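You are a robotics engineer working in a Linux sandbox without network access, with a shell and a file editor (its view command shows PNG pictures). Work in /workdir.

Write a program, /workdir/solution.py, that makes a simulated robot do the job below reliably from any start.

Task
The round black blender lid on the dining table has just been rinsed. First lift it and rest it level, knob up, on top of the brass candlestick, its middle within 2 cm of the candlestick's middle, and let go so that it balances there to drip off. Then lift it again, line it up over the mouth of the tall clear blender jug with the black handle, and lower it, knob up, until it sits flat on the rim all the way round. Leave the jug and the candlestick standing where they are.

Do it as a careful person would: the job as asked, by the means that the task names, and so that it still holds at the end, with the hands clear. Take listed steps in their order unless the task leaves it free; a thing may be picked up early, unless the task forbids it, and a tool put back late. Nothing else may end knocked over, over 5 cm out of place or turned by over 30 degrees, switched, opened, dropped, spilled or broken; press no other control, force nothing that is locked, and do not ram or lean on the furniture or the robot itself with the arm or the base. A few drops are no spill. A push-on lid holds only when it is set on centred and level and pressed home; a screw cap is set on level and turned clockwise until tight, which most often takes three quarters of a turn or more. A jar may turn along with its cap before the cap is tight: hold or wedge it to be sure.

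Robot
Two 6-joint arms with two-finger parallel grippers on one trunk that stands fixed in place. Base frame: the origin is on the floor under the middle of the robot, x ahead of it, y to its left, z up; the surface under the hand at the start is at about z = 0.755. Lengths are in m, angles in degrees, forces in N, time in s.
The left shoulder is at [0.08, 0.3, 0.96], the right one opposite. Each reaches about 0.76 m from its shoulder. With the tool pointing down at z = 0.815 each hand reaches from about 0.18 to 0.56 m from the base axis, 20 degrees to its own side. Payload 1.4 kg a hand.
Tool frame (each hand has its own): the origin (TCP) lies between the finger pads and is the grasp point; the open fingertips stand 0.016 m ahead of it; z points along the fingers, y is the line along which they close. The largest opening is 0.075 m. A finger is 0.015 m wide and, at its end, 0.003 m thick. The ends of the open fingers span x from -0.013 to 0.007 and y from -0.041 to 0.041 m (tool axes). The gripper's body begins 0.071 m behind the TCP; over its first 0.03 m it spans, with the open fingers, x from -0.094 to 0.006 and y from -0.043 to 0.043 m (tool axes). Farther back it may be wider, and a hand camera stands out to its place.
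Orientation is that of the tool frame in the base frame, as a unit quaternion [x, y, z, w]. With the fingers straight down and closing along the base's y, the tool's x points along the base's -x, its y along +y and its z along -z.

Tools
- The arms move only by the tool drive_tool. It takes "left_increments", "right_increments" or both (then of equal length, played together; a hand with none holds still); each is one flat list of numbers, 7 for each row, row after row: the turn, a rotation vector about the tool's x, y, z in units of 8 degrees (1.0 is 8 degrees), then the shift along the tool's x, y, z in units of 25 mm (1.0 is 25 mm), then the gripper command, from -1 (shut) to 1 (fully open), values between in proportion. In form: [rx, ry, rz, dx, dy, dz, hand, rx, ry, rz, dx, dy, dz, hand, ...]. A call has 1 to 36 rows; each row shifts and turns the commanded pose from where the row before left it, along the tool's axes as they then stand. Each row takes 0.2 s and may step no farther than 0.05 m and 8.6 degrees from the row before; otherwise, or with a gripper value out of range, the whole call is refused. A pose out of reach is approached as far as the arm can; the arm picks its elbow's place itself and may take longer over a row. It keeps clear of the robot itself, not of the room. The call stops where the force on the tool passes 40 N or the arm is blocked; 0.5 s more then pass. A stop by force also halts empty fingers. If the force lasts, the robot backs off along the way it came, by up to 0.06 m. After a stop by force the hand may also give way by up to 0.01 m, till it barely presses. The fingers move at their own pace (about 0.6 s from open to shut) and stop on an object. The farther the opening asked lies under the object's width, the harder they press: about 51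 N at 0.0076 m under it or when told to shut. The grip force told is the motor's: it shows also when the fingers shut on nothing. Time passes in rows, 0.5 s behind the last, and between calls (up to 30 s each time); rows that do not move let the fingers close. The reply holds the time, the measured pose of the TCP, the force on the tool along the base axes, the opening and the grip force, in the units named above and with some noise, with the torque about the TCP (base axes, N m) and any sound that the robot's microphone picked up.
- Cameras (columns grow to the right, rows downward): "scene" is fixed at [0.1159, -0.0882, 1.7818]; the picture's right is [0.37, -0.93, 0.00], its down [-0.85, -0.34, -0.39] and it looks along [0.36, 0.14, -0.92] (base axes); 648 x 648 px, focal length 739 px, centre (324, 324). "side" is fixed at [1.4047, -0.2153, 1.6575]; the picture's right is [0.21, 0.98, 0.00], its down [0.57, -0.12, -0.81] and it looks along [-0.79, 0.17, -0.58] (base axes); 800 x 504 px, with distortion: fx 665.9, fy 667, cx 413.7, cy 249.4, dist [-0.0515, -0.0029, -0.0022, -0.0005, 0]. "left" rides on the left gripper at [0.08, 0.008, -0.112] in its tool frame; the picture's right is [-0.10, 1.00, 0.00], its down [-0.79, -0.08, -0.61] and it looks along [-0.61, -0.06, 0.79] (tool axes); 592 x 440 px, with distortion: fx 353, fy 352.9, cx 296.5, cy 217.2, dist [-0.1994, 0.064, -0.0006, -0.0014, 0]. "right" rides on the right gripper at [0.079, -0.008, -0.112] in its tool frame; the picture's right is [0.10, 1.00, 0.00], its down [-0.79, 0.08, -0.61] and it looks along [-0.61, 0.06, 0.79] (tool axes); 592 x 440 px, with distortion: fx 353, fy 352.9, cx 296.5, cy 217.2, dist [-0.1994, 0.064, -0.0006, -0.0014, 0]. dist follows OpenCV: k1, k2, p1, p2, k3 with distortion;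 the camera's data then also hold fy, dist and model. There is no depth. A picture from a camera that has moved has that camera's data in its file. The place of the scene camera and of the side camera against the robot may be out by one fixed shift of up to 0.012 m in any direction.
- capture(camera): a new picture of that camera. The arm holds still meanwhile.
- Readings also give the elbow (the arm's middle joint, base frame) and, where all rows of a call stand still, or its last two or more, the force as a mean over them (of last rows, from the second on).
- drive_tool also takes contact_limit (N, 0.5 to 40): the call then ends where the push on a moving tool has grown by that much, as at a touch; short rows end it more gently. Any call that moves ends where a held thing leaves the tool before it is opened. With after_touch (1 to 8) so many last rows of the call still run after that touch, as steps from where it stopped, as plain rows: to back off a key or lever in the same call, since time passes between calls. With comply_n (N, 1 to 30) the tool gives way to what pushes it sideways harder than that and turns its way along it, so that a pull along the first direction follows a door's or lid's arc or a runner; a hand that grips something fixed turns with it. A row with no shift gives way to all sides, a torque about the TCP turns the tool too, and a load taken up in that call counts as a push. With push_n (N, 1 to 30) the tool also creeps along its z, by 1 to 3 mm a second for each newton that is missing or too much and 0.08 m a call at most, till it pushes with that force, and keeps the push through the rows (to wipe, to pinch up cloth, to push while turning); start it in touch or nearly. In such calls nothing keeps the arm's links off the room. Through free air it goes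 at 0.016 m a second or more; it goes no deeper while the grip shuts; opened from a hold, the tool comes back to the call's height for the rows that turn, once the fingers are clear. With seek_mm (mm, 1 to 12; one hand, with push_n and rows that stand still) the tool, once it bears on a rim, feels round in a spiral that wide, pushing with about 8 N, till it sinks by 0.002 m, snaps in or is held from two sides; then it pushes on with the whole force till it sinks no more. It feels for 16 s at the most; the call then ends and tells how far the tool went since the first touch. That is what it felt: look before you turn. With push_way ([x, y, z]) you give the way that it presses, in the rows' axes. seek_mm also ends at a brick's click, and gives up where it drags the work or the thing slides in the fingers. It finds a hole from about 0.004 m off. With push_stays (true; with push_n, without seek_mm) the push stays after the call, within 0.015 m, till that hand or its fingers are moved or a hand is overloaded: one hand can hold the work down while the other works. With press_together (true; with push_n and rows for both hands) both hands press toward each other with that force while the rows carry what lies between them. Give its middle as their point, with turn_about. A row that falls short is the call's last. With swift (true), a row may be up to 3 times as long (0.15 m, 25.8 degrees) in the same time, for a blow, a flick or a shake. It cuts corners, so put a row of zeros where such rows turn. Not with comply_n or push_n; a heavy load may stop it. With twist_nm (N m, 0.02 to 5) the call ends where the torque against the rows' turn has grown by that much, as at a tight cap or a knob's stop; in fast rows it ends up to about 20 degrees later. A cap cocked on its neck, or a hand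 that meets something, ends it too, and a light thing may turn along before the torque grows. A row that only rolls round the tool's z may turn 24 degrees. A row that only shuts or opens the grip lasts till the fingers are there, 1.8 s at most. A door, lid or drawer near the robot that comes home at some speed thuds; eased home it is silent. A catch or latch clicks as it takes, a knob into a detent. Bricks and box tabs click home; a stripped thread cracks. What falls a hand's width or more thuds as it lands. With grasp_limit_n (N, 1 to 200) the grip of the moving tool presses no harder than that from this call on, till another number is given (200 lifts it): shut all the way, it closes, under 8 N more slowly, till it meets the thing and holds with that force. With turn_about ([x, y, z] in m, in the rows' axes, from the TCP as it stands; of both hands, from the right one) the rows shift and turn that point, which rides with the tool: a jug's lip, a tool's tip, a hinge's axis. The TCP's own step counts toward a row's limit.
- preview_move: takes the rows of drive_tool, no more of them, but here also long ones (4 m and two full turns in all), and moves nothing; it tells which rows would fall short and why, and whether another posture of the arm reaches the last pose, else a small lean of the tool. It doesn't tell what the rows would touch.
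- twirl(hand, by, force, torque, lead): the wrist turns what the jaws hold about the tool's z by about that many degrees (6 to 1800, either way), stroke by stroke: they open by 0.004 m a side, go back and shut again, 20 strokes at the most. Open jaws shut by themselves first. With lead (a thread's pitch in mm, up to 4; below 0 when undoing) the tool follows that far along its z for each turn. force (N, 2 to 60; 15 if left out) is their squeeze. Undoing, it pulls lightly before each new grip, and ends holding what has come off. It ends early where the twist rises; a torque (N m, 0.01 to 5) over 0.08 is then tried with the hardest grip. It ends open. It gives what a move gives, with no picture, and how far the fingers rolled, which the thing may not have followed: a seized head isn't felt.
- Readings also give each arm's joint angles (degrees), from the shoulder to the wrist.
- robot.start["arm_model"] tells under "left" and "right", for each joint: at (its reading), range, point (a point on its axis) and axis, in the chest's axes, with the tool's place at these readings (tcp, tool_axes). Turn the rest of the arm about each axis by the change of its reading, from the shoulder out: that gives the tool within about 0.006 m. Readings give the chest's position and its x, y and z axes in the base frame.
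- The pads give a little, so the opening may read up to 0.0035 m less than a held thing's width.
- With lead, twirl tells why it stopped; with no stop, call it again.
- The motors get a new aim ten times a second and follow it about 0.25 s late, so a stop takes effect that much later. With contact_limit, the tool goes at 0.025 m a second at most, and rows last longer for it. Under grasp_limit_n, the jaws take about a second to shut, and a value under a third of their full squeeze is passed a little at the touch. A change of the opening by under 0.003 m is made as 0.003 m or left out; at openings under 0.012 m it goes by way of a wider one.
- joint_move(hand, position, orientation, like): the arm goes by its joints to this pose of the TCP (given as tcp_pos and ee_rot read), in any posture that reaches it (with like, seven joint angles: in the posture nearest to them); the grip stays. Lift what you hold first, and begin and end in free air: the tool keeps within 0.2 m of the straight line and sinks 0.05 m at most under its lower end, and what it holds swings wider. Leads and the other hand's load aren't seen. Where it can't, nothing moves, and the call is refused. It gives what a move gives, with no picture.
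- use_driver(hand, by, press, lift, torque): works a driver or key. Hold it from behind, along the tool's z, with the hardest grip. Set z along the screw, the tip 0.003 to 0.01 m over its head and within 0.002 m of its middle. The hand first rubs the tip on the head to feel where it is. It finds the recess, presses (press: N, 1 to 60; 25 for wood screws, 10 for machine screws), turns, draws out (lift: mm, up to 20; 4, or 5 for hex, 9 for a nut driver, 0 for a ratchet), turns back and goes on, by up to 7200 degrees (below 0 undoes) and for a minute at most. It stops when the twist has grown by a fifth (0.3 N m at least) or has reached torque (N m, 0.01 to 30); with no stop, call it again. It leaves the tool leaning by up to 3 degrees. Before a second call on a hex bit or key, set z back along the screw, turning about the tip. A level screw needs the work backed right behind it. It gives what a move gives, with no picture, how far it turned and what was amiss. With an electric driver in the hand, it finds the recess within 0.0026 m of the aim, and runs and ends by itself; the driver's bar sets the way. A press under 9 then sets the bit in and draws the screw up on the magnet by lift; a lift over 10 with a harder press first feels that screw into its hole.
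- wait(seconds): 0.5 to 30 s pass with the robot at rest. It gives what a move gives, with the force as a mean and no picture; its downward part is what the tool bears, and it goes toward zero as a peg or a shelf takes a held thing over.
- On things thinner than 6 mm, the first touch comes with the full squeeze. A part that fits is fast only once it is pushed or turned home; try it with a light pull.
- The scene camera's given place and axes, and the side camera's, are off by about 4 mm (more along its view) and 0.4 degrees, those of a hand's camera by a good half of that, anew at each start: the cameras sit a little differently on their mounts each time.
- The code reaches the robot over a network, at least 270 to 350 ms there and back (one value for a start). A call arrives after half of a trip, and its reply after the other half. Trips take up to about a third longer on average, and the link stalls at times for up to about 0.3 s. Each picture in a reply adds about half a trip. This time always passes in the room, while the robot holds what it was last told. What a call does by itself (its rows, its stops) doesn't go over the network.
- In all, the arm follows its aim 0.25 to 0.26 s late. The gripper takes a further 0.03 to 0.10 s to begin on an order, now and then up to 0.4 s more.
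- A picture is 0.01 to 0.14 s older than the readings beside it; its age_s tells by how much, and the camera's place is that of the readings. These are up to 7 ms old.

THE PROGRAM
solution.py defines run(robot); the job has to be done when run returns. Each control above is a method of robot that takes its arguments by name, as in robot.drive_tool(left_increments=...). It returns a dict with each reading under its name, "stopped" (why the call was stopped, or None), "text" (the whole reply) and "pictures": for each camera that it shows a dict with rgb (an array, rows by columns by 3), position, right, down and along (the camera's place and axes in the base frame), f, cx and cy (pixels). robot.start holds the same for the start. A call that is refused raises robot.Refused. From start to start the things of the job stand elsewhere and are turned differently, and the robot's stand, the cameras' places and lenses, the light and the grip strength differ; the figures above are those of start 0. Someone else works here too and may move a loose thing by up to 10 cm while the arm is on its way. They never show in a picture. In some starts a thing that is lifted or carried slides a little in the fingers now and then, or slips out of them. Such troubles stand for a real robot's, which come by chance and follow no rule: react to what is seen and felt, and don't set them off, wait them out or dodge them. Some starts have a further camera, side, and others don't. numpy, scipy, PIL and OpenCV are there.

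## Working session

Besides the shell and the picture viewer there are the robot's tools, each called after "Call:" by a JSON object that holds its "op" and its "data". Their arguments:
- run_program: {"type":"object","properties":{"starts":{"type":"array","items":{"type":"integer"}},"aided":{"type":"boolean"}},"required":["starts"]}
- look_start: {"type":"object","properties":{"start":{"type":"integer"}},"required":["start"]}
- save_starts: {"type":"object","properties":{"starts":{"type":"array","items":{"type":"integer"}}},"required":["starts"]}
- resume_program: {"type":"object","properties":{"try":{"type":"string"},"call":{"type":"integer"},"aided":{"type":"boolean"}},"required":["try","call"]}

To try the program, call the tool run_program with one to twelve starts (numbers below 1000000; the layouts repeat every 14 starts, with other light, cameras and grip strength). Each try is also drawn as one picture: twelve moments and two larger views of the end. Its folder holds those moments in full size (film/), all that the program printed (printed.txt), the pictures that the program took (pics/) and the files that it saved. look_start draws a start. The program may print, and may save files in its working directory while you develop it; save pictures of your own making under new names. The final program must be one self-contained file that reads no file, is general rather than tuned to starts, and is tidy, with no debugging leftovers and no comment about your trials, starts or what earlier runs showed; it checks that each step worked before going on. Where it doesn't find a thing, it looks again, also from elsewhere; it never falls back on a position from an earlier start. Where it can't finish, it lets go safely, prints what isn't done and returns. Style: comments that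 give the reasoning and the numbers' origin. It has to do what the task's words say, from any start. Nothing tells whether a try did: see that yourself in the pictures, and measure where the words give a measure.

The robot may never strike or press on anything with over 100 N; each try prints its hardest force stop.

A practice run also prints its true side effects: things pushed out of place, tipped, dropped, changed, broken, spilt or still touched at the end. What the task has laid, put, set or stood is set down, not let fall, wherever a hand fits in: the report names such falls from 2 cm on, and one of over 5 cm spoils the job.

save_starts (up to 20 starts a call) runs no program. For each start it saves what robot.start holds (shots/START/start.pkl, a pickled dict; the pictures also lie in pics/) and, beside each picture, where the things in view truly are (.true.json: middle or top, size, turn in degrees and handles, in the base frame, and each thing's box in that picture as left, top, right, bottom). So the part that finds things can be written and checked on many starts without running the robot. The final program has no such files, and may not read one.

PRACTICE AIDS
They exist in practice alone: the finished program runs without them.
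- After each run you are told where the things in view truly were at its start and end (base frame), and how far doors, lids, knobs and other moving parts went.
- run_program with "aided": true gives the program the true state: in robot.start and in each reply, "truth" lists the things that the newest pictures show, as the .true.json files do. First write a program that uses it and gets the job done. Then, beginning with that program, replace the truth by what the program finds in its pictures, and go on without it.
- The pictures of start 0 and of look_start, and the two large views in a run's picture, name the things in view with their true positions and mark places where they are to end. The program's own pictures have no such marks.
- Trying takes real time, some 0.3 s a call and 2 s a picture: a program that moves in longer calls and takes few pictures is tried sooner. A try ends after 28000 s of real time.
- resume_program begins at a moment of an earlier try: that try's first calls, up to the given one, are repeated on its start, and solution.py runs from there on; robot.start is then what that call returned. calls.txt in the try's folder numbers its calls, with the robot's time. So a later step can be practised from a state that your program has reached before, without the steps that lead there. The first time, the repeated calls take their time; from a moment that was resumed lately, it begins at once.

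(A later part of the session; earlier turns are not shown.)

View /workdir/m1.png

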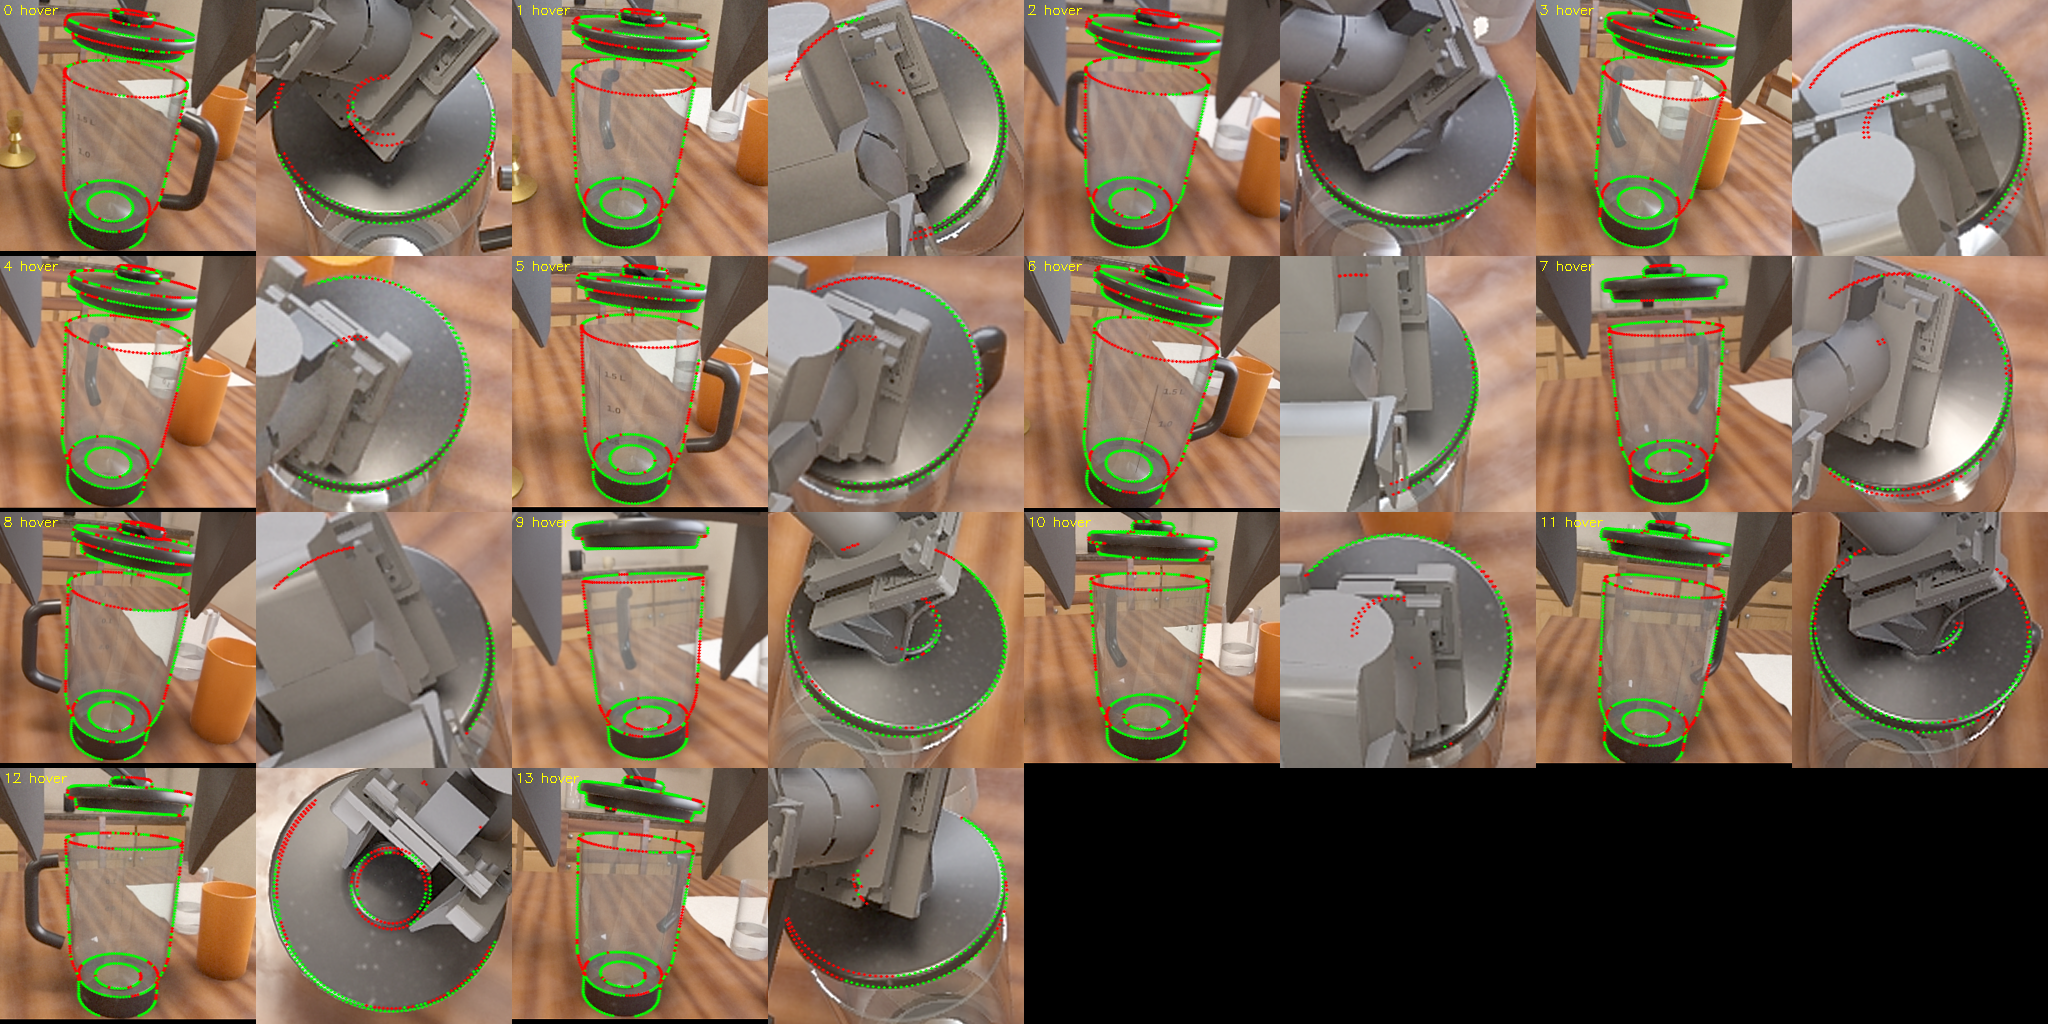

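```bash
cd /workdir && ls -la . src && cat src/a_head.py src/b_vision.py
```

```text
.:
total 140052
drwxr-xr-x  7 agent agent      4096 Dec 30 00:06 .
drwxr-xr-x 22 root  root       4096 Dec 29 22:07 ..
-rw-r--r--  1 agent agent      8192 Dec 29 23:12 aided.py
-rw-r--r--  1 agent agent      2572 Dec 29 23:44 cal.py
-rw-r--r--  1 agent agent      1851 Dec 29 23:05 common.py
-rw-r--r--  1 agent agent      1538 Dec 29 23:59 data.py
-rw-r--r--  1 agent agent      2538 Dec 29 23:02 devhead.py
-rw-r--r--  1 agent agent      1817 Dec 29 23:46 fcal.py
-rw-r--r--  1 agent agent       869 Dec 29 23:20 fing.py
-rw-r--r--  1 agent agent       933 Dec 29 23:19 fitplay.py
-rw-r--r--  1 agent agent 127168333 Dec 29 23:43 fits.pkl
-rw-r--r--  1 agent agent       772 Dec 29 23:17 jl.py
-rw-r--r--  1 agent agent      1273 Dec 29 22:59 kin.py
-rw-r--r--  1 agent agent     82777 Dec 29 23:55 lidfits.pkl
-rw-r--r--  1 agent agent   2739558 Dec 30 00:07 m0.png
-rw-r--r--  1 agent agent   2997921 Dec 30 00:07 m1.png
-rw-r--r--  1 agent agent      5934 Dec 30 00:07 o0.txt
-rw-r--r--  1 agent agent      7422 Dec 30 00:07 o1.txt
drwxr-xr-x  2 agent agent      4096 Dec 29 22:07 pics
drwxr-xr-x 25 agent agent      4096 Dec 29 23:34 runs
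drwxr-xr-x 22 agent agent      4096 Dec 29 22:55 shots
-rw-r--r--  1 agent agent     18682 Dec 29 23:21 solution.py
drwxr-xr-x  2 agent agent      4096 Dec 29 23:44 src
drwxr-xr-x  3 agent agent      4096 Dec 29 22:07 start0
-rw-r--r--  1 agent agent      1988 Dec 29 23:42 t1.py
-rw-r--r--  1 agent agent      1567 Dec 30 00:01 t10.py
-rw-r--r--  1 agent agent      3203 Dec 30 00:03 t11.py
-rw-r--r--  1 agent agent      4011 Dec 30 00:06 t12.py
-rw-r--r--  1 agent agent       784 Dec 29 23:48 t2.py
-rw-r--r--  1 agent agent      1401 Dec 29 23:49 t3.py
-rw-r--r--  1 agent agent       470 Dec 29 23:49 t4.py
-rw-r--r--  1 agent agent       989 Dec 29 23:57 t5.py
-rw-r--r--  1 agent agent       679 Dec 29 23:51 t6.py
-rw-r--r--  1 agent agent      1643 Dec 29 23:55 t7.py
-rw-r--r--  1 agent agent      1479 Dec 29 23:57 t8.py
-rw-r--r--  1 agent agent      1837 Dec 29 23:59 t9.py
-rw-r--r--  1 agent agent   5357057 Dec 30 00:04 tomo_jug.pkl
-rw-r--r--  1 agent agent   4889057 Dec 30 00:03 tomo_stick.pkl
-rw-r--r--  1 agent agent       367 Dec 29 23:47 v1.py
-rw-r--r--  1 agent agent       492 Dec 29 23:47 v2.py
-rw-r--r--  1 agent agent      1356 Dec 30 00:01 vis.py

src:
total 56
drwxr-xr-x 2 agent agent  4096 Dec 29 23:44 .
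drwxr-xr-x 7 agent agent  4096 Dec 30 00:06 ..
-rw-r--r-- 1 agent agent   880 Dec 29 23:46 a_head.py
-rw-r--r-- 1 agent agent  5193 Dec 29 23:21 aided_task.py
-rw-r--r-- 1 agent agent 17111 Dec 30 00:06 b_vision.py
-rw-r--r-- 1 agent agent  7231 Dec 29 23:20 c_arm.py
-rw-r--r-- 1 agent agent  4015 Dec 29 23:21 d_plan.py
-rw-r--r-- 1 agent agent  1340 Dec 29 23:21 dev_log.py
"""Rest the blender lid on the brass candlestick, then seat it on the blender jug."""
import copy
import itertools

import cv2
import numpy as np
from scipy.spatial.transform import Rotation

UP = np.array([0.0, 0.0, 1.0])
TABLE = 0.755  # height of the table top, from the task


def turn(vector):
    """Rotation matrix of a rotation vector in radians."""
    return cv2.Rodrigues(np.asarray(vector, float))[0]


def turn_vector(matrix):
    return Rotation.from_matrix(matrix).as_rotvec()


def unit(vector):
    return vector / np.linalg.norm(vector)


def heading(degrees):
    return np.array([np.cos(np.radians(degrees)), np.sin(np.radians(degrees)), 0.0])


def tool_axes(yaw, tilt):
    """Tool with level jaws whose fingers lean from straight down toward yaw."""
    return Rotation.from_euler("ZY", [yaw, -tilt], degrees=True).as_matrix() @ np.diag([-1.0, 1.0, -1.0])


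# ---------------------------------------------------------------- shapes

class Turned:
    """A shape turned on a lathe: its profile (radius, height) in mm from the foot upward.

    Rings are circles that show as a line even where they are no outline.
    Above the height solid the shape is clear glass and hides nothing.
    """

    def __init__(self, profile, rings=(), solid=np.inf):
        self.profile = np.array([(0, profile[0][1]), *profile, (0, profile[-1][1])]) / 1000
        self.rings = np.reshape(rings, (-1, 2)) / 1000
        self.radius, self.height = self.profile.max(axis=0)
        self.solid = min(solid / 1000, self.height)

    def lines(self, eye, spacing):
        """Points and directions of the lines seen from eye, in the shape's own frame."""
        distance, towards = np.hypot(*eye[:2]), np.arctan2(eye[1], eye[0])
        steps = np.diff(self.profile, axis=0)
        normals = steps[:, ::-1] * [1, -1]
        points, directions = [], []

        def add_circle(r, z, faces=None):
            count = int(2 * np.pi * r / spacing) + 4
            angles = np.arange(count) * 2 * np.pi / count
            if faces is not None:  # an edge is an outline where just one of its two faces is seen
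                seen = [nr * (distance * np.cos(angles) - r) + nz * (eye[2] - z) > 0 for nr, nz in faces]
                angles = angles[seen[0] != seen[1]]
            cos, sin = np.cos(angles + towards), np.sin(angles + towards)
            points.append(np.c_[r * cos, r * sin, np.full(len(cos), z)])
            directions.append(np.c_[-sin, cos, np.zeros(len(cos))])

        for r, z in self.rings:
            add_circle(r, z)
        for i, (r, z) in enumerate(self.profile[1:-1], 1):
            convex = steps[i] @ normals[i - 1] < 0
            if convex and not (self.rings == (r, z)).all(axis=1).any():
                add_circle(r, z, normals[i - 1:i + 1])
        for (r, z), (dr, dz), (nr, nz) in zip(self.profile, steps, normals):
            count = round(np.hypot(dr, dz) / spacing)
            cosine = (r * nr - nz * (eye[2] - z)) / (nr * distance) if nr else 1
            if abs(cosine) < 1 and count:  # the two lines along which the view grazes this cone
                for angle in (towards + np.arccos(cosine), towards - np.arccos(cosine)):
                    out = np.array([np.cos(angle), np.sin(angle), 0])
                    along = dr * out + dz * UP
                    points.append(r * out + z * UP + np.outer((np.arange(count) + 0.5) / count, along))
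                    directions.append(np.tile(unit(along), (count, 1)))
        points, directions = np.vstack(points), np.vstack(directions)
        rays = eye - points
        rays /= np.linalg.norm(rays, axis=1)[:, None]
        probes = points[:, None] + np.geomspace(0.002, 2 * self.radius, 24)[:, None] * rays[:, None]
        heights = probes[..., 2]
        radii = np.interp(heights, self.profile[1:-1, 1], self.profile[1:-1, 0])
        inside = (heights > 2e-4) & (heights < self.solid - 2e-4) & (np.hypot(*probes.T[:2]).T < radii - 4e-4)
        return points[~inside.any(axis=1)], directions[~inside.any(axis=1)]


class Fingers:
    """The edges of the open fingers that stand out against the room in a hand's camera (tool frame, mm)."""

    def __init__(self, corners):
        self.corners = np.array(corners) / 1000

    def lines(self, eye, spacing):
        points, directions = [], []
        for side in (-1, 1):
            corners = self.corners * [1, side, 1]
            for start, step in zip(corners, np.diff(corners, axis=0)):
                count = round(np.linalg.norm(step) / spacing) + 1
                points.append(start + np.outer((np.arange(count) + 0.5) / count, step))
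                directions.append(np.tile(unit(step), (count, 1)))
        return np.vstack(points), np.vstack(directions)


#SHAPES
LID = Turned([(60.3, 0), (63.5, 12), (71.3, 12.2), (72, 13.4), (72, 21.1), (70.3, 23.2), (22.9, 26.7),
              (24.3, 32), (24.2, 35.2), (21.1, 37.5), (8, 39)], rings=[(70.3, 23.2), (22.9, 26.7), (21.1, 37.5)])
STICK = Turned([(36, 0), (36, 4.6), (11.8, 14), (6.5, 29), (11.6, 39.7), (6.5, 49), (13.2, 61), (13.7, 85)],
               rings=[(36, 4.6), (11.6, 39.7), (13.7, 85)])
JUG = Turned([(50.8, 0), (51, 31.5), (58.5, 50), (61.5, 63), (68, 205)],
             rings=[(29.5, 28), (51, 31.5), (68, 205)], solid=28)
FINGERS = Fingers([(-37.7, 37.5, -31.3), (-17.4, 37.5, 1.2), (-5.1, 37.5, 15), (5.1, 37.5, 15.3), (6.2, 39.8, 14.9),
                   (7.5, 43.7, -13.7), (9.2, 46.9, -26.3)])
#END


# ---------------------------------------------------------------- seeing

LOOSE = (0.03, 0.03, 0.03, 8, 8, 0.01)  # a turned shape's spin cannot be seen, so it is held
STANDING = (0.03, 0.03, 0.0002, 0.02, 0.02, 0.01)


class Placed:
    """Something with an estimated pose, and the doubt about the first guess at that pose.

    doubt holds standard deviations: m along the base's x, y, z, then degrees about them.
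    """

    def __init__(self, pos, rot, doubt):
        self.pos, self.rot = np.array(pos, float), np.array(rot, float)
        self.guess = self.pos, self.rot
        self.doubt = np.r_[doubt[:3], np.radians(doubt[3:])]

    def move(self, step):
        self.pos, self.rot = self.pos + step[:3], turn(step[3:]) @ self.rot

    def drift(self):
        return np.r_[self.pos - self.guess[0], turn_vector(self.rot @ self.guess[1].T)]


class Thing(Placed):
    """A shape at a place: pos is the middle of its foot."""

    def __init__(self, shape, pos, doubt, rot=np.eye(3)):
        super().__init__(pos, rot, doubt)
        self.shape = shape

    def tilt(self):
        return np.degrees(np.arccos(min(1.0, self.rot[2, 2])))


class Camera(Placed):
    """The camera of a picture. The columns of rot are the picture's right, down and along."""

    def __init__(self, picture, doubt):
        axes = np.array([picture["right"], picture["down"], picture["along"]]).T
        super().__init__(picture["position"], Rotation.from_matrix(axes).as_matrix(), doubt)
        self.focal = np.array([picture["f"], picture.get("fy", picture["f"])])
        self.centre = np.array([picture["cx"], picture["cy"]])
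        self.dist = picture.get("dist", np.zeros(5))

    def pixels(self, points):
        local = (points - self.pos) @ self.rot
        flat = local[..., :2] / np.maximum(local[..., 2:], 1e-3)
        x, y = flat[..., 0], flat[..., 1]
        k1, k2, p1, p2, k3 = self.dist
        r2 = x * x + y * y
        bent = flat * (1 + r2 * (k1 + r2 * (k2 + r2 * k3)))[..., None]
        bent += np.stack([2 * p1 * x * y + p2 * (r2 + 2 * x * x), p1 * (r2 + 2 * y * y) + 2 * p2 * x * y], -1)
        return bent * self.focal + self.centre

    def slopes(self, points):
        """How far each point's pixel moves per metre along x, y and z (points by 2 by 3)."""
        at = self.pixels(points)
        return np.stack([(self.pixels(points + 1e-5 * axis) - at) / 1e-5 for axis in np.eye(3)], axis=-1)


class View:
    """A picture with its edges, and what may hide things in it."""

    def __init__(self, rgb, camera, blockers=np.zeros((0, 4)), hulls=()):
        self.rgb, self.camera = np.asarray(rgb, np.float32), camera
        self.blockers = blockers  # balls (x, y, z, radius) that may stand in the line of sight
        self.hulls = hulls  # corner points of the parts of the camera's own hand
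        self.covered = np.zeros(self.rgb.shape[:2], np.uint8)
        for corners in hulls:
            cv2.fillConvexPoly(self.covered, cv2.convexHull(camera.pixels(corners).round().astype(np.int32)), 1)
        self.covered = cv2.dilate(self.covered, np.ones((5, 5), np.uint8))
        # Brightness, flattened toward white, and two colour ratios: neither shadows on the wood
        # nor highlights on the lid change the ratios, and the glass shows as a loss of colour.
        red, green, blue = cv2.GaussianBlur(self.rgb, (0, 0), 0.7).transpose(2, 0, 1)
        bright = (red + green + blue) / 3
        self.colours = np.dstack([KY * bright / (bright + BY), KC * (red - green) / (bright + BC),
                                  KC * ((red + green) / 2 - blue) / (bright + BC)])
        self.dx, self.dy = (cv2.Sobel(self.colours, cv2.CV_32F, *order, scale=1 / 8) for order in ((1, 0), (0, 1)))
        xx, xy, yy = ((a * b).sum(axis=2) for a, b in ((self.dx, self.dx), (self.dx, self.dy), (self.dy, self.dy)))
        # An edge counts in full once it is well above the picture's grain (its flattest quarter).
        self.faint = F0 + F1 * np.sqrt(np.percentile(xx + yy, 25))
        field = np.dstack([xx - yy, 2 * xy]) / (xx + yy + self.faint ** 2)[..., None]
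        self.field = cv2.GaussianBlur(field, (0, 0), 1.3)  # edge directions, as doubled angles

    def held(self, shrink=1):
        """The same view, so many times coarser, with a camera that adjust leaves in its place."""
        camera = copy.copy(self.camera)
        camera.guess, camera.doubt = (camera.pos, camera.rot), np.full(6, 1e-7)
        camera.focal, camera.centre = camera.focal / shrink, (camera.centre + 0.5) / shrink - 0.5
        rgb = cv2.resize(self.rgb, None, fx=1 / shrink, fy=1 / shrink, interpolation=cv2.INTER_AREA)
        return View(rgb, camera, self.blockers, self.hulls)

    def outline(self, thing, spacing=3):
        """Visible points on a thing's lines, about so many pixels apart: in space, in the picture, and their normals."""
        camera = self.camera
        eye = (camera.pos - thing.pos) @ thing.rot
        points, directions = thing.shape.lines(eye, spacing * np.linalg.norm(eye) / camera.focal[0])
        points, directions = thing.pos + points @ thing.rot.T, directions @ thing.rot.T
        at = camera.pixels(points)
        along = (camera.pixels(points + 1e-4 * directions) - at) / 1e-4
        speed = np.linalg.norm(along, axis=1)
        rays = points - camera.pos
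        reach = np.linalg.norm(rays, axis=1)
        height, width = self.covered.shape
        # Lines that run nearly along the ray crowd into a few pixels and tell nothing.
        keep = (speed * reach > 0.2 * camera.focal[0]) & (at > 3).all(axis=1) & (at < (width - 4, height - 4)).all(axis=1)
        column, row = np.clip(at.round(), 0, (width - 1, height - 1)).astype(int).T
        keep &= (self.covered[row, column] == 0) | (reach < 0.125)  # the fingers are no nearer than that
        to_balls = self.blockers[:, :3] - camera.pos
        depth = rays @ to_balls.T / reach[:, None]
        miss = (to_balls ** 2).sum(axis=1) - depth ** 2
        keep &= ~((miss < self.blockers[:, 3] ** 2) & (depth > 0) & (depth < reach[:, None])).any(axis=1)
        return points[keep], at[keep], along[keep, ::-1] * [1, -1] / speed[keep, None]

    def edges(self, at, normals, spread):
        """For each point: how far along its normal the best edge lies, and how good it is (0 to 1)."""
        offsets = np.arange(-2.5 * spread - 1, 2.5 * spread + 1.1, 0.5)
        tangents = normals[:, ::-1] * [1, -1]
        dx = dy = 0
        for aside in (-1.2, 0, 1.2):
            probes = (at + aside * tangents)[:, None] + offsets[:, None] * normals[:, None]
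            dx, dy = dx + sample(self.dx, probes) / 3, dy + sample(self.dy, probes) / 3
        across, along = (((dx * d[:, :1, None] + dy * d[:, 1:, None]) ** 2).sum(axis=2) for d in (normals, tangents))
        strength = np.sqrt(across)
        before, middle, after = strength[:, :-2], strength[:, 1:-1], strength[:, 2:]
        good = (across / (across + 8 * along + self.faint ** 2))[:, 1:-1] * ((middle >= before) & (middle > after))
        best = np.argmax(good * middle ** 0.3 * np.exp(-0.5 * (offsets[1:-1] / (1.5 * spread)) ** 2), axis=1)
        before, middle, after, good = (a[np.arange(len(at)), best] for a in (before, middle, after, good))
        between = 0.25 * (after - before) / np.maximum(2 * middle - before - after, 1e-6)
        return offsets[1:-1][best] + np.clip(between, -0.25, 0.25), good

    def support(self, thing):
        """The share of a thing's visible lines that lies on edges; it counts for less if little is visible."""
        _, at, normals = self.outline(thing)
        if len(at) < 15:
            return 0.0
        offsets, good = self.edges(at, normals, 1.0)
        return np.sum(good * np.exp(-0.5 * (offsets / 0.9) ** 2)) / (len(at) + 10)


KY, BY, KC, BC, F0, F1 = 300, 120, 100, 40, 1.0, 2.0
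WF, WC = 200, 100


def sample(image, at):
    at = at.astype(np.float32)
    return cv2.remap(image, at[..., 0], at[..., 1], cv2.INTER_LINEAR, borderMode=cv2.BORDER_REPLICATE)


def adjust(pairs, spreads=(3, 2, 1.5, 1, 1, 0.8, 0.8)):
    """Move cameras and things, within their doubts, until each (view, thing) pair's lines lie on its edges.

    Returns a function that gives the covariance of one pose's position against another's.
    """
    poses = list({id(pose): pose for view, thing in pairs for pose in (view.camera, thing)}.values())
    slot = {id(pose): slice(6 * i, 6 * i + 6) for i, pose in enumerate(poses)}
    prior = np.concatenate([pose.doubt for pose in poses]) ** -2.0
    for spread in spreads:
        normal = np.diag(prior)
        pull = -prior * np.concatenate([pose.drift() for pose in poses])
        for view, thing in pairs:
            points, at, normals = view.outline(thing)
            if len(points) < 15:
                continue
            offsets, good = view.edges(at, normals, spread)
            # Neighbours share their errors, so a whole outline counts as some 30 points of 0.4 pixel each.
            weights = good ** 2 / (1 + (offsets / spread) ** 2) ** 2 * min(1, 30 / len(points)) / 0.4 ** 2
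            slope = np.einsum("ni,nij->nj", normals, view.camera.slopes(points))
            jacobian = np.zeros((len(points), len(prior)))
            jacobian[:, slot[id(thing)]] = np.c_[slope, np.cross(points - thing.pos, slope)]
            jacobian[:, slot[id(view.camera)]] = -np.c_[slope, np.cross(points - view.camera.pos, slope)]
            normal += jacobian.T @ (weights[:, None] * jacobian)
            pull += jacobian.T @ (weights * offsets)
        step = np.linalg.solve(normal, pull)
        for pose in poses:
            pose.move(step[slot[id(pose)]])
    covariance = np.linalg.inv(normal)

    def between(one, other):
        pick = np.eye(len(prior))[slot[id(one)]][:3] - np.eye(len(prior))[slot[id(other)]][:3]
        return pick @ covariance @ pick.T

    return between


def slide(view, guess, reach):
    """Slide a guess by up to reach to where its lines best fit the edges. Returns (score, thing).

    What stands on something slides along the table. Anything else swings round the
    camera, since a hand camera's direction is known much less well than its place.
    """
    camera, thing = view.camera, copy.copy(guess)
    points, at, normals = view.outline(guess, 5)
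    if len(points) < 12:
        return 0.0, thing
    ray, standing = guess.pos - camera.pos, guess.doubt[2] < 0.001
    axes = np.eye(3)[:2] if standing else np.linalg.svd([ray])[2][1:] / np.linalg.norm(ray)
    motions = axes if standing else np.cross(axes, points[:, None] - camera.pos)
    step = 2 * np.linalg.norm(ray) / camera.focal[0]  # two pixels
    line = step * np.arange(-int(reach / step) - 1, int(reach / step) + 2)
    shifts = np.stack(np.meshgrid(line, line), axis=-1).reshape(-1, 2)
    field = sample(view.field, at[:, None] + shifts @ (motions @ camera.slopes(points).transpose(0, 2, 1)))
    nx, ny = normals.T
    scores = (nx * nx - ny * ny) @ field[..., 0] + 2 * nx * ny @ field[..., 1]
    best = shifts[scores.argmax()] @ axes
    thing.move(np.r_[best, 0, 0, 0] if standing else np.r_[turn(best) @ ray - ray, best])
    thing.guess = thing.pos, thing.rot
    return scores.max() / (len(points) + 10), thing


def match(view, guesses, reach, tries=5):
    """Slide each guess into place and refine the best ones. Returns (support, thing) pairs, best first."""
    # A thing that is near is first sought in a coarser picture, where it is some 100 pixels wide.
    width = 2 * guesses[0].shape.radius * view.camera.focal[0] / np.linalg.norm(guesses[0].pos - view.camera.pos)
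    fine, coarse = view.held(max(1, width / WF)), view.held(max(1, width / WC))
    found = []
    for _, thing in sorted((slide(coarse, guess, reach) for guess in guesses), key=lambda entry: -entry[0])[:tries]:
        adjust([(coarse, thing)], (3, 3, 2, 1.5))
        adjust([(fine, thing)])
        found.append((fine.support(thing), thing))
    return sorted(found, key=lambda entry: -entry[0])


def around(view, shape, pos, rot, depths, rolls, pitches):
    """Guesses around an expected pose: nearer and farther, and leaning to either side and to and fro."""
    middle = pos + rot[:, 2] * shape.height / 2
    ray = unit(middle - view.camera.pos)
    guesses = []
    for farther, roll, pitch in itertools.product(depths, rolls, pitches):
        leant = turn(np.radians(roll * ray + pitch * unit(np.cross(ray, UP)))) @ rot
        guesses.append(Thing(shape, middle + farther * ray - leant[:, 2] * shape.height / 2, LOOSE, leant))
    return guesses
```

```bash
cd /workdir && cat src/c_arm.py src/d_plan.py src/dev_log.py
```

```text
# ---------------------------------------------------------------- the arms

# Half the dead band that friction leaves in each joint (commanded minus read angle,
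# moving one way against moving the other), taken a little small so as not to overshoot.
SLACK = np.radians([0.15, 0.40, 0.45, 0.30, 0.15, 0.20])
MIN_ELBOW = np.radians(24)  # the arm is straight at 16 degrees, and hard to steer near it
CAMERA = np.array([0.08, 0.0, -0.112])  # hand camera in the tool frame
# Balls (x, y, z, radius in the tool frame) that cover fingers, rails, wrist and camera.
HAND_BALLS = np.array(
    [(x, side * y, z, r) for side in (-1, 1) for x, y, z, r in
     [(-0.003, 0.040, 0.005, 0.012), (-0.018, 0.047, -0.035, 0.026),
      (-0.020, 0.045, -0.078, 0.030), (-0.070, 0.045, -0.078, 0.030)]]
    + [(-0.044, 0, -0.12, 0.045), (-0.05, 0, -0.17, 0.06), (-0.044, 0, -0.24, 0.05),
       (0.04, 0, -0.125, 0.016), (*CAMERA, 0.022)])


class Arm:
    """Kinematics of one arm, and moves that allow for the friction in its joints."""

    def __init__(self, robot, hand):
        self.robot, self.hand = robot, hand
        model = robot.start["arm_model"][hand]
        chest, axes = np.array(robot.start["chest position"]), np.array(robot.start["chest axes"])
        self.joints = [i for i, (low, high) in enumerate(model["range"]) if high > low]
        self.zero = np.radians(model["at"])[self.joints]
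        self.low, self.high = np.radians(model["range"])[self.joints].T + np.radians([[3], [-3]])
        self.low[2] = MIN_ELBOW
        self.points = chest + np.array(model["point"])[self.joints] @ axes
        self.axes = np.array([unit(a) for a in np.array(model["axis"])[self.joints] @ axes])
        self.tool = (chest + np.array(model["tcp"]) @ axes,
                     Rotation.from_matrix((np.array(model["tool_axes"]) @ axes).T).as_matrix())
        self.shoulder = self.points[0]
        self.grip = 1.0
        self.side = np.zeros(6)  # at which end of its dead band each joint lies: -1 to 1
        self.sag = np.zeros(6)  # what each joint gives under the weight it bears
        self.read(robot.start)
        self.aim = self.pos, self.rot  # the commanded pose

    def read(self, reply):
        self.pos = np.array(reply[self.hand + "_tcp_pos"])
        self.rot = Rotation.from_quat(reply[self.hand + "_ee_rot"]).as_matrix()
        self.width = reply[self.hand + "_grip_width"]
        # Joint angles are read to 0.1 degree only; the tool's pose gives them more finely.
        angles = np.radians(reply[self.hand + "_joint angles"])[self.joints]
        refined = self.solve(self.pos, self.rot, angles, limits=False)
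        self.q = angles if refined is None else refined

    def chain(self, q):
        """Joint points, joint axes and the tool's place and axes at joint angles q."""
        rot, shift, points, axes = np.eye(3), np.zeros(3), [], []
        for point, axis, angle in zip(self.points, self.axes, q - self.zero):
            points.append(rot @ point + shift)
            axes.append(rot @ axis)
            rot = rot @ turn(axis * angle)
            shift = points[-1] - rot @ point
        return np.array(points), np.array(axes), rot @ self.tool[0] + shift, rot @ self.tool[1]

    def solve(self, pos, rot, q=None, limits=True):
        """Joint angles near q for a tool pose (damped Newton steps), or None."""
        q = self.zero.copy() if q is None else q.copy()
        for _ in range(30):
            points, axes, at, facing = self.chain(q)
            error = np.r_[pos - at, 0.2 * turn_vector(rot @ facing.T)]
            if np.linalg.norm(error) < 5e-5:
                return q
            jacobian = np.vstack([np.cross(axes, at - points).T, 0.2 * axes.T])
            step = np.linalg.solve(jacobian.T @ jacobian + 1e-6 * np.eye(6), jacobian.T @ error)
            q += step / max(1.0, np.abs(step).max() / 0.4)
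            if limits:
                q = np.clip(q, self.low, self.high)
        return None

    def bearing(self, point):
        """Direction from the shoulder to a point, in degrees."""
        return np.degrees(np.arctan2(point[1] - self.shoulder[1], point[0] - self.shoulder[0]))

    def balls(self, q):
        """Balls (x, y, z, radius) that cover hand and forearm."""
        points, _, at, facing = self.chain(q)
        forearm = [(*(points[3] + share * (points[2] - points[3])), 0.05) for share in (0.3, 0.6, 0.9)]
        return np.vstack([np.c_[at + HAND_BALLS[:, :3] @ facing.T, HAND_BALLS[:, 3]], forearm])

    def path(self, poses, step=0.03):
        """Joint angles, one set a row, along straight lines through the poses; None if out of reach."""
        path, q, (pos, rot) = [], self.q, (self.pos, self.rot)
        for to_pos, to_rot in poses:
            swing = turn_vector(to_rot @ rot.T)
            rows = int(max(np.linalg.norm(to_pos - pos) / step, np.linalg.norm(swing) / np.radians(5))) + 1
            for share in np.arange(1, rows + 1) / rows:
                q_next = self.solve(pos + share * (to_pos - pos), turn(share * swing) @ rot, q)
                if q_next is None or np.abs(q_next - q).max() > np.radians(25):
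                    return None
                q = q_next
                path.append(q)
            pos, rot = to_pos, to_rot
        return path

    def follow(self, path, touching=False):
        """Drive along a path. Each joint is aimed ahead by its dead band in the way it has to go."""
        aims, before = [], self.q
        for q in path:
            # A joint that has less than 0.1 degree to go only takes up that share of its slack.
            self.side = np.clip(self.side + 2 * (q - before) / np.radians(0.1), -1, 1)
            aimed, before = q + self.sag + self.side * SLACK, q
            aims.append(self.chain(aimed)[2:])
        stopped = self.drive(aims)
        if not stopped and not touching:
            self.sag = np.clip(aimed - self.q - self.side * SLACK, -np.radians(1.5), np.radians(1.5))
        return stopped

    def drive(self, aims, grips=None):
        """Send commanded poses as rows; returns why the robot stopped, or None."""
        rows, (pos, rot) = [], self.aim
        for (to_pos, to_rot), grip in zip(aims, grips or itertools.repeat(self.grip)):
            swing, shift = turn_vector(rot.T @ to_rot), to_pos - pos
            parts = int(max(np.linalg.norm(swing) / np.radians(8.4), np.linalg.norm(shift) / 0.048)) + 1
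            for _ in range(parts):
                rows.append([*np.degrees(swing) / parts / 8, *rot.T @ shift / parts / 0.025, grip])
                rot = rot @ turn(swing / parts)
            pos, self.grip = to_pos, grip
        self.aim = pos, rot
        for first in range(0, len(rows), 36):
            flat = [float(value) for row in rows[first:first + 36] for value in row]
            reply = self.robot.drive_tool(**{self.hand + "_increments": flat})
            self.read(reply)
            if reply["stopped"]:
                self.aim, self.side = (self.pos, self.rot), np.zeros(6)
                return reply["stopped"]
        return None

    def set_grip(self, *grips):
        """Run the fingers through these commands, one a row, with the arm still."""
        return self.drive([self.aim] * len(grips), grips)


# ---------------------------------------------------------------- planning

class GiveUp(Exception):
    """The job cannot be carried on."""


MARGIN = 0.035  # kept from everything: covers the scene camera's error plus the arm's lag
# Balls that cover the held lid, relative to the TCP.
LID_BALLS = np.array([(*(0.055 * heading(a) - 0.027 * UP), 0.018) for a in range(0, 360, 30)]
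                     + [(0, 0, -0.027, 0.018)])


def gaps(arm, q, posts, other, loaded):
    """Distances from the arm to each upright cylinder (x, y, radius, top), the table, the trunk and the other arm."""
    balls = arm.balls(q)
    trunk = (balls[:len(HAND_BALLS), 0] - balls[:len(HAND_BALLS), 3]).min() - 0.12  # the trunk ends at x = 0.12
    if loaded:
        balls = np.vstack([balls, LID_BALLS + [*arm.chain(q)[2], 0]])
    centres, radii = balls[:, :3], balls[:, 3]
    beside = np.linalg.norm(centres[:, None, :2] - posts[:, :2], axis=2) - posts[:, 2]
    above = centres[:, 2:] - posts[:, 3]
    to_posts = np.hypot(np.maximum(beside, 0), np.maximum(above, 0)) - radii[:, None]
    to_other = np.linalg.norm(centres[:, None] - other[:, :3], axis=2) - radii[:, None] - other[:, 3]
    return np.r_[to_posts.min(axis=0), (centres[:, 2] - radii).min() - TABLE, trunk, to_other.min()]


def find_route(arm, pos, rot, posts, other, loaded=False):
    """The shortest clear path to a pose, straight or by one via point; None if there is none."""
    goal = arm.solve(pos, rot, arm.q)
    if goal is None:
        return None

    def clearance(q):
        return gaps(arm, q, posts, other, loaded)

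    def radial(point):
        return turn(UP * np.radians(arm.bearing(point)))

    def length(via):
        return np.linalg.norm(via - arm.pos) + np.linalg.norm(via - pos)

    def via_pose(via):
        # The tool turns with the arm's bearing, so a lid that is level at both ends stays level.
        first, last = radial(arm.pos).T @ arm.rot, radial(pos).T @ rot
        share = np.linalg.norm(via - arm.pos) / length(via)
        return via, radial(via) @ turn(share * turn_vector(last @ first.T)) @ first

    top = max(arm.pos[2], pos[2])
    vias = itertools.product([arm.pos[0], pos[0], *np.arange(0.24, 0.60, 0.02)],
                             np.linspace(arm.pos[1], pos[1], 7), [top, top + 0.07, top + 0.14, top + 0.21])
    vias = sorted(map(np.array, vias), key=length)
    for margin in (MARGIN, MARGIN / 2):
        # Where an end of the path is itself nearer to a thing, the path may come as near.
        need = np.minimum(margin, np.minimum(clearance(arm.q), clearance(goal)) - 0.004)
        for poses in itertools.chain([[]], ([via_pose(via)] for via in vias)):
            if poses:
                q = arm.solve(*poses[0], goal)
                if q is None or (clearance(q) < need).any():
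                    continue
            path = arm.path(poses + [(pos, rot)])
            if path and all((clearance(q) >= need).all() for q in path):
                return path
    return None


def viewpoints(watcher, aim, distances, tilts, holder, posts, other):
    """Poses from which a free hand's camera sees the point aim just past its fingertips, best first."""
    ray = unit(np.array([0, 0, 0.016]) - CAMERA)
    found = []
    for distance, tilt, swing in itertools.product(distances, tilts, range(-80, 81, 10)):
        yaw = watcher.bearing(aim) + swing
        rot = tool_axes(yaw, tilt)
        pos = aim - rot @ (distance * ray + CAMERA)
        q = watcher.solve(pos, rot, watcher.q)
        if q is None or gaps(watcher, q, posts, other, False).min() < MARGIN:
            continue
        # Looking across the holding arm keeps its gripper out of the way; a bent wrist and a far camera cost.
        across = abs((yaw - holder.bearing(aim) + 180) % 360 - 180)
        cost = max(0, 85 - across) + 0.3 * abs(swing) + 300 * distance + 0.3 * abs(tilt - tilts[0])
        found.append((cost, pos, rot))
    return [(pos, rot) for _, pos, rot in sorted(found, key=lambda entry: entry[0])]


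import pickle
np.set_printoptions(precision=4, suppress=True, linewidth=200)
class Logged:
    """Development only: records every call."""
    def __init__(s, robot):
        s._r = robot; s.start = robot.start; s.Refused = robot.Refused; s.tag = ''
        s.log = [('start', robot.start)]; s.state = {k: v for k, v in robot.start.items() if k not in ('pictures', 'truth')}
        s.truth = {}; s.lines = []; s._tr(robot.start)
    def _tr(s, r):
        for o in r.get('truth') or []: s.truth[o['name']] = o
    def __getattr__(s, name):
        def call(**kw):
            r = getattr(s._r, name)(**kw)
            if 'left_tcp_pos' in r: s.state = {k: v for k, v in r.items() if k not in ('pictures', 'truth')}
            s._tr(r)
            s.log.append((name + ' ' + s.tag, {**r, 'state': s.state, 'known': dict(s.truth), 'kw': kw}))
            if r.get('stopped'): s.say('STOP', r['stopped'])
            if 'heard' in r.get('text', '') or 'sound' in r.get('text', ''): s.say('SOUND', [l for l in r['text'].split('\n') if 'heard' in l or 'sound' in l])
            return r
        return call
    def say(s, *a): s.lines.append('%d %.0fs ' % (len(s.log) - 1, s.state['time_s']) + ' '.join(map(str, a)))
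    def dump(s):
        open('lines.txt', 'w').write('\n'.join(s.lines) + '\n'); pickle.dump(s.log, open('log.pkl', 'wb'))
```

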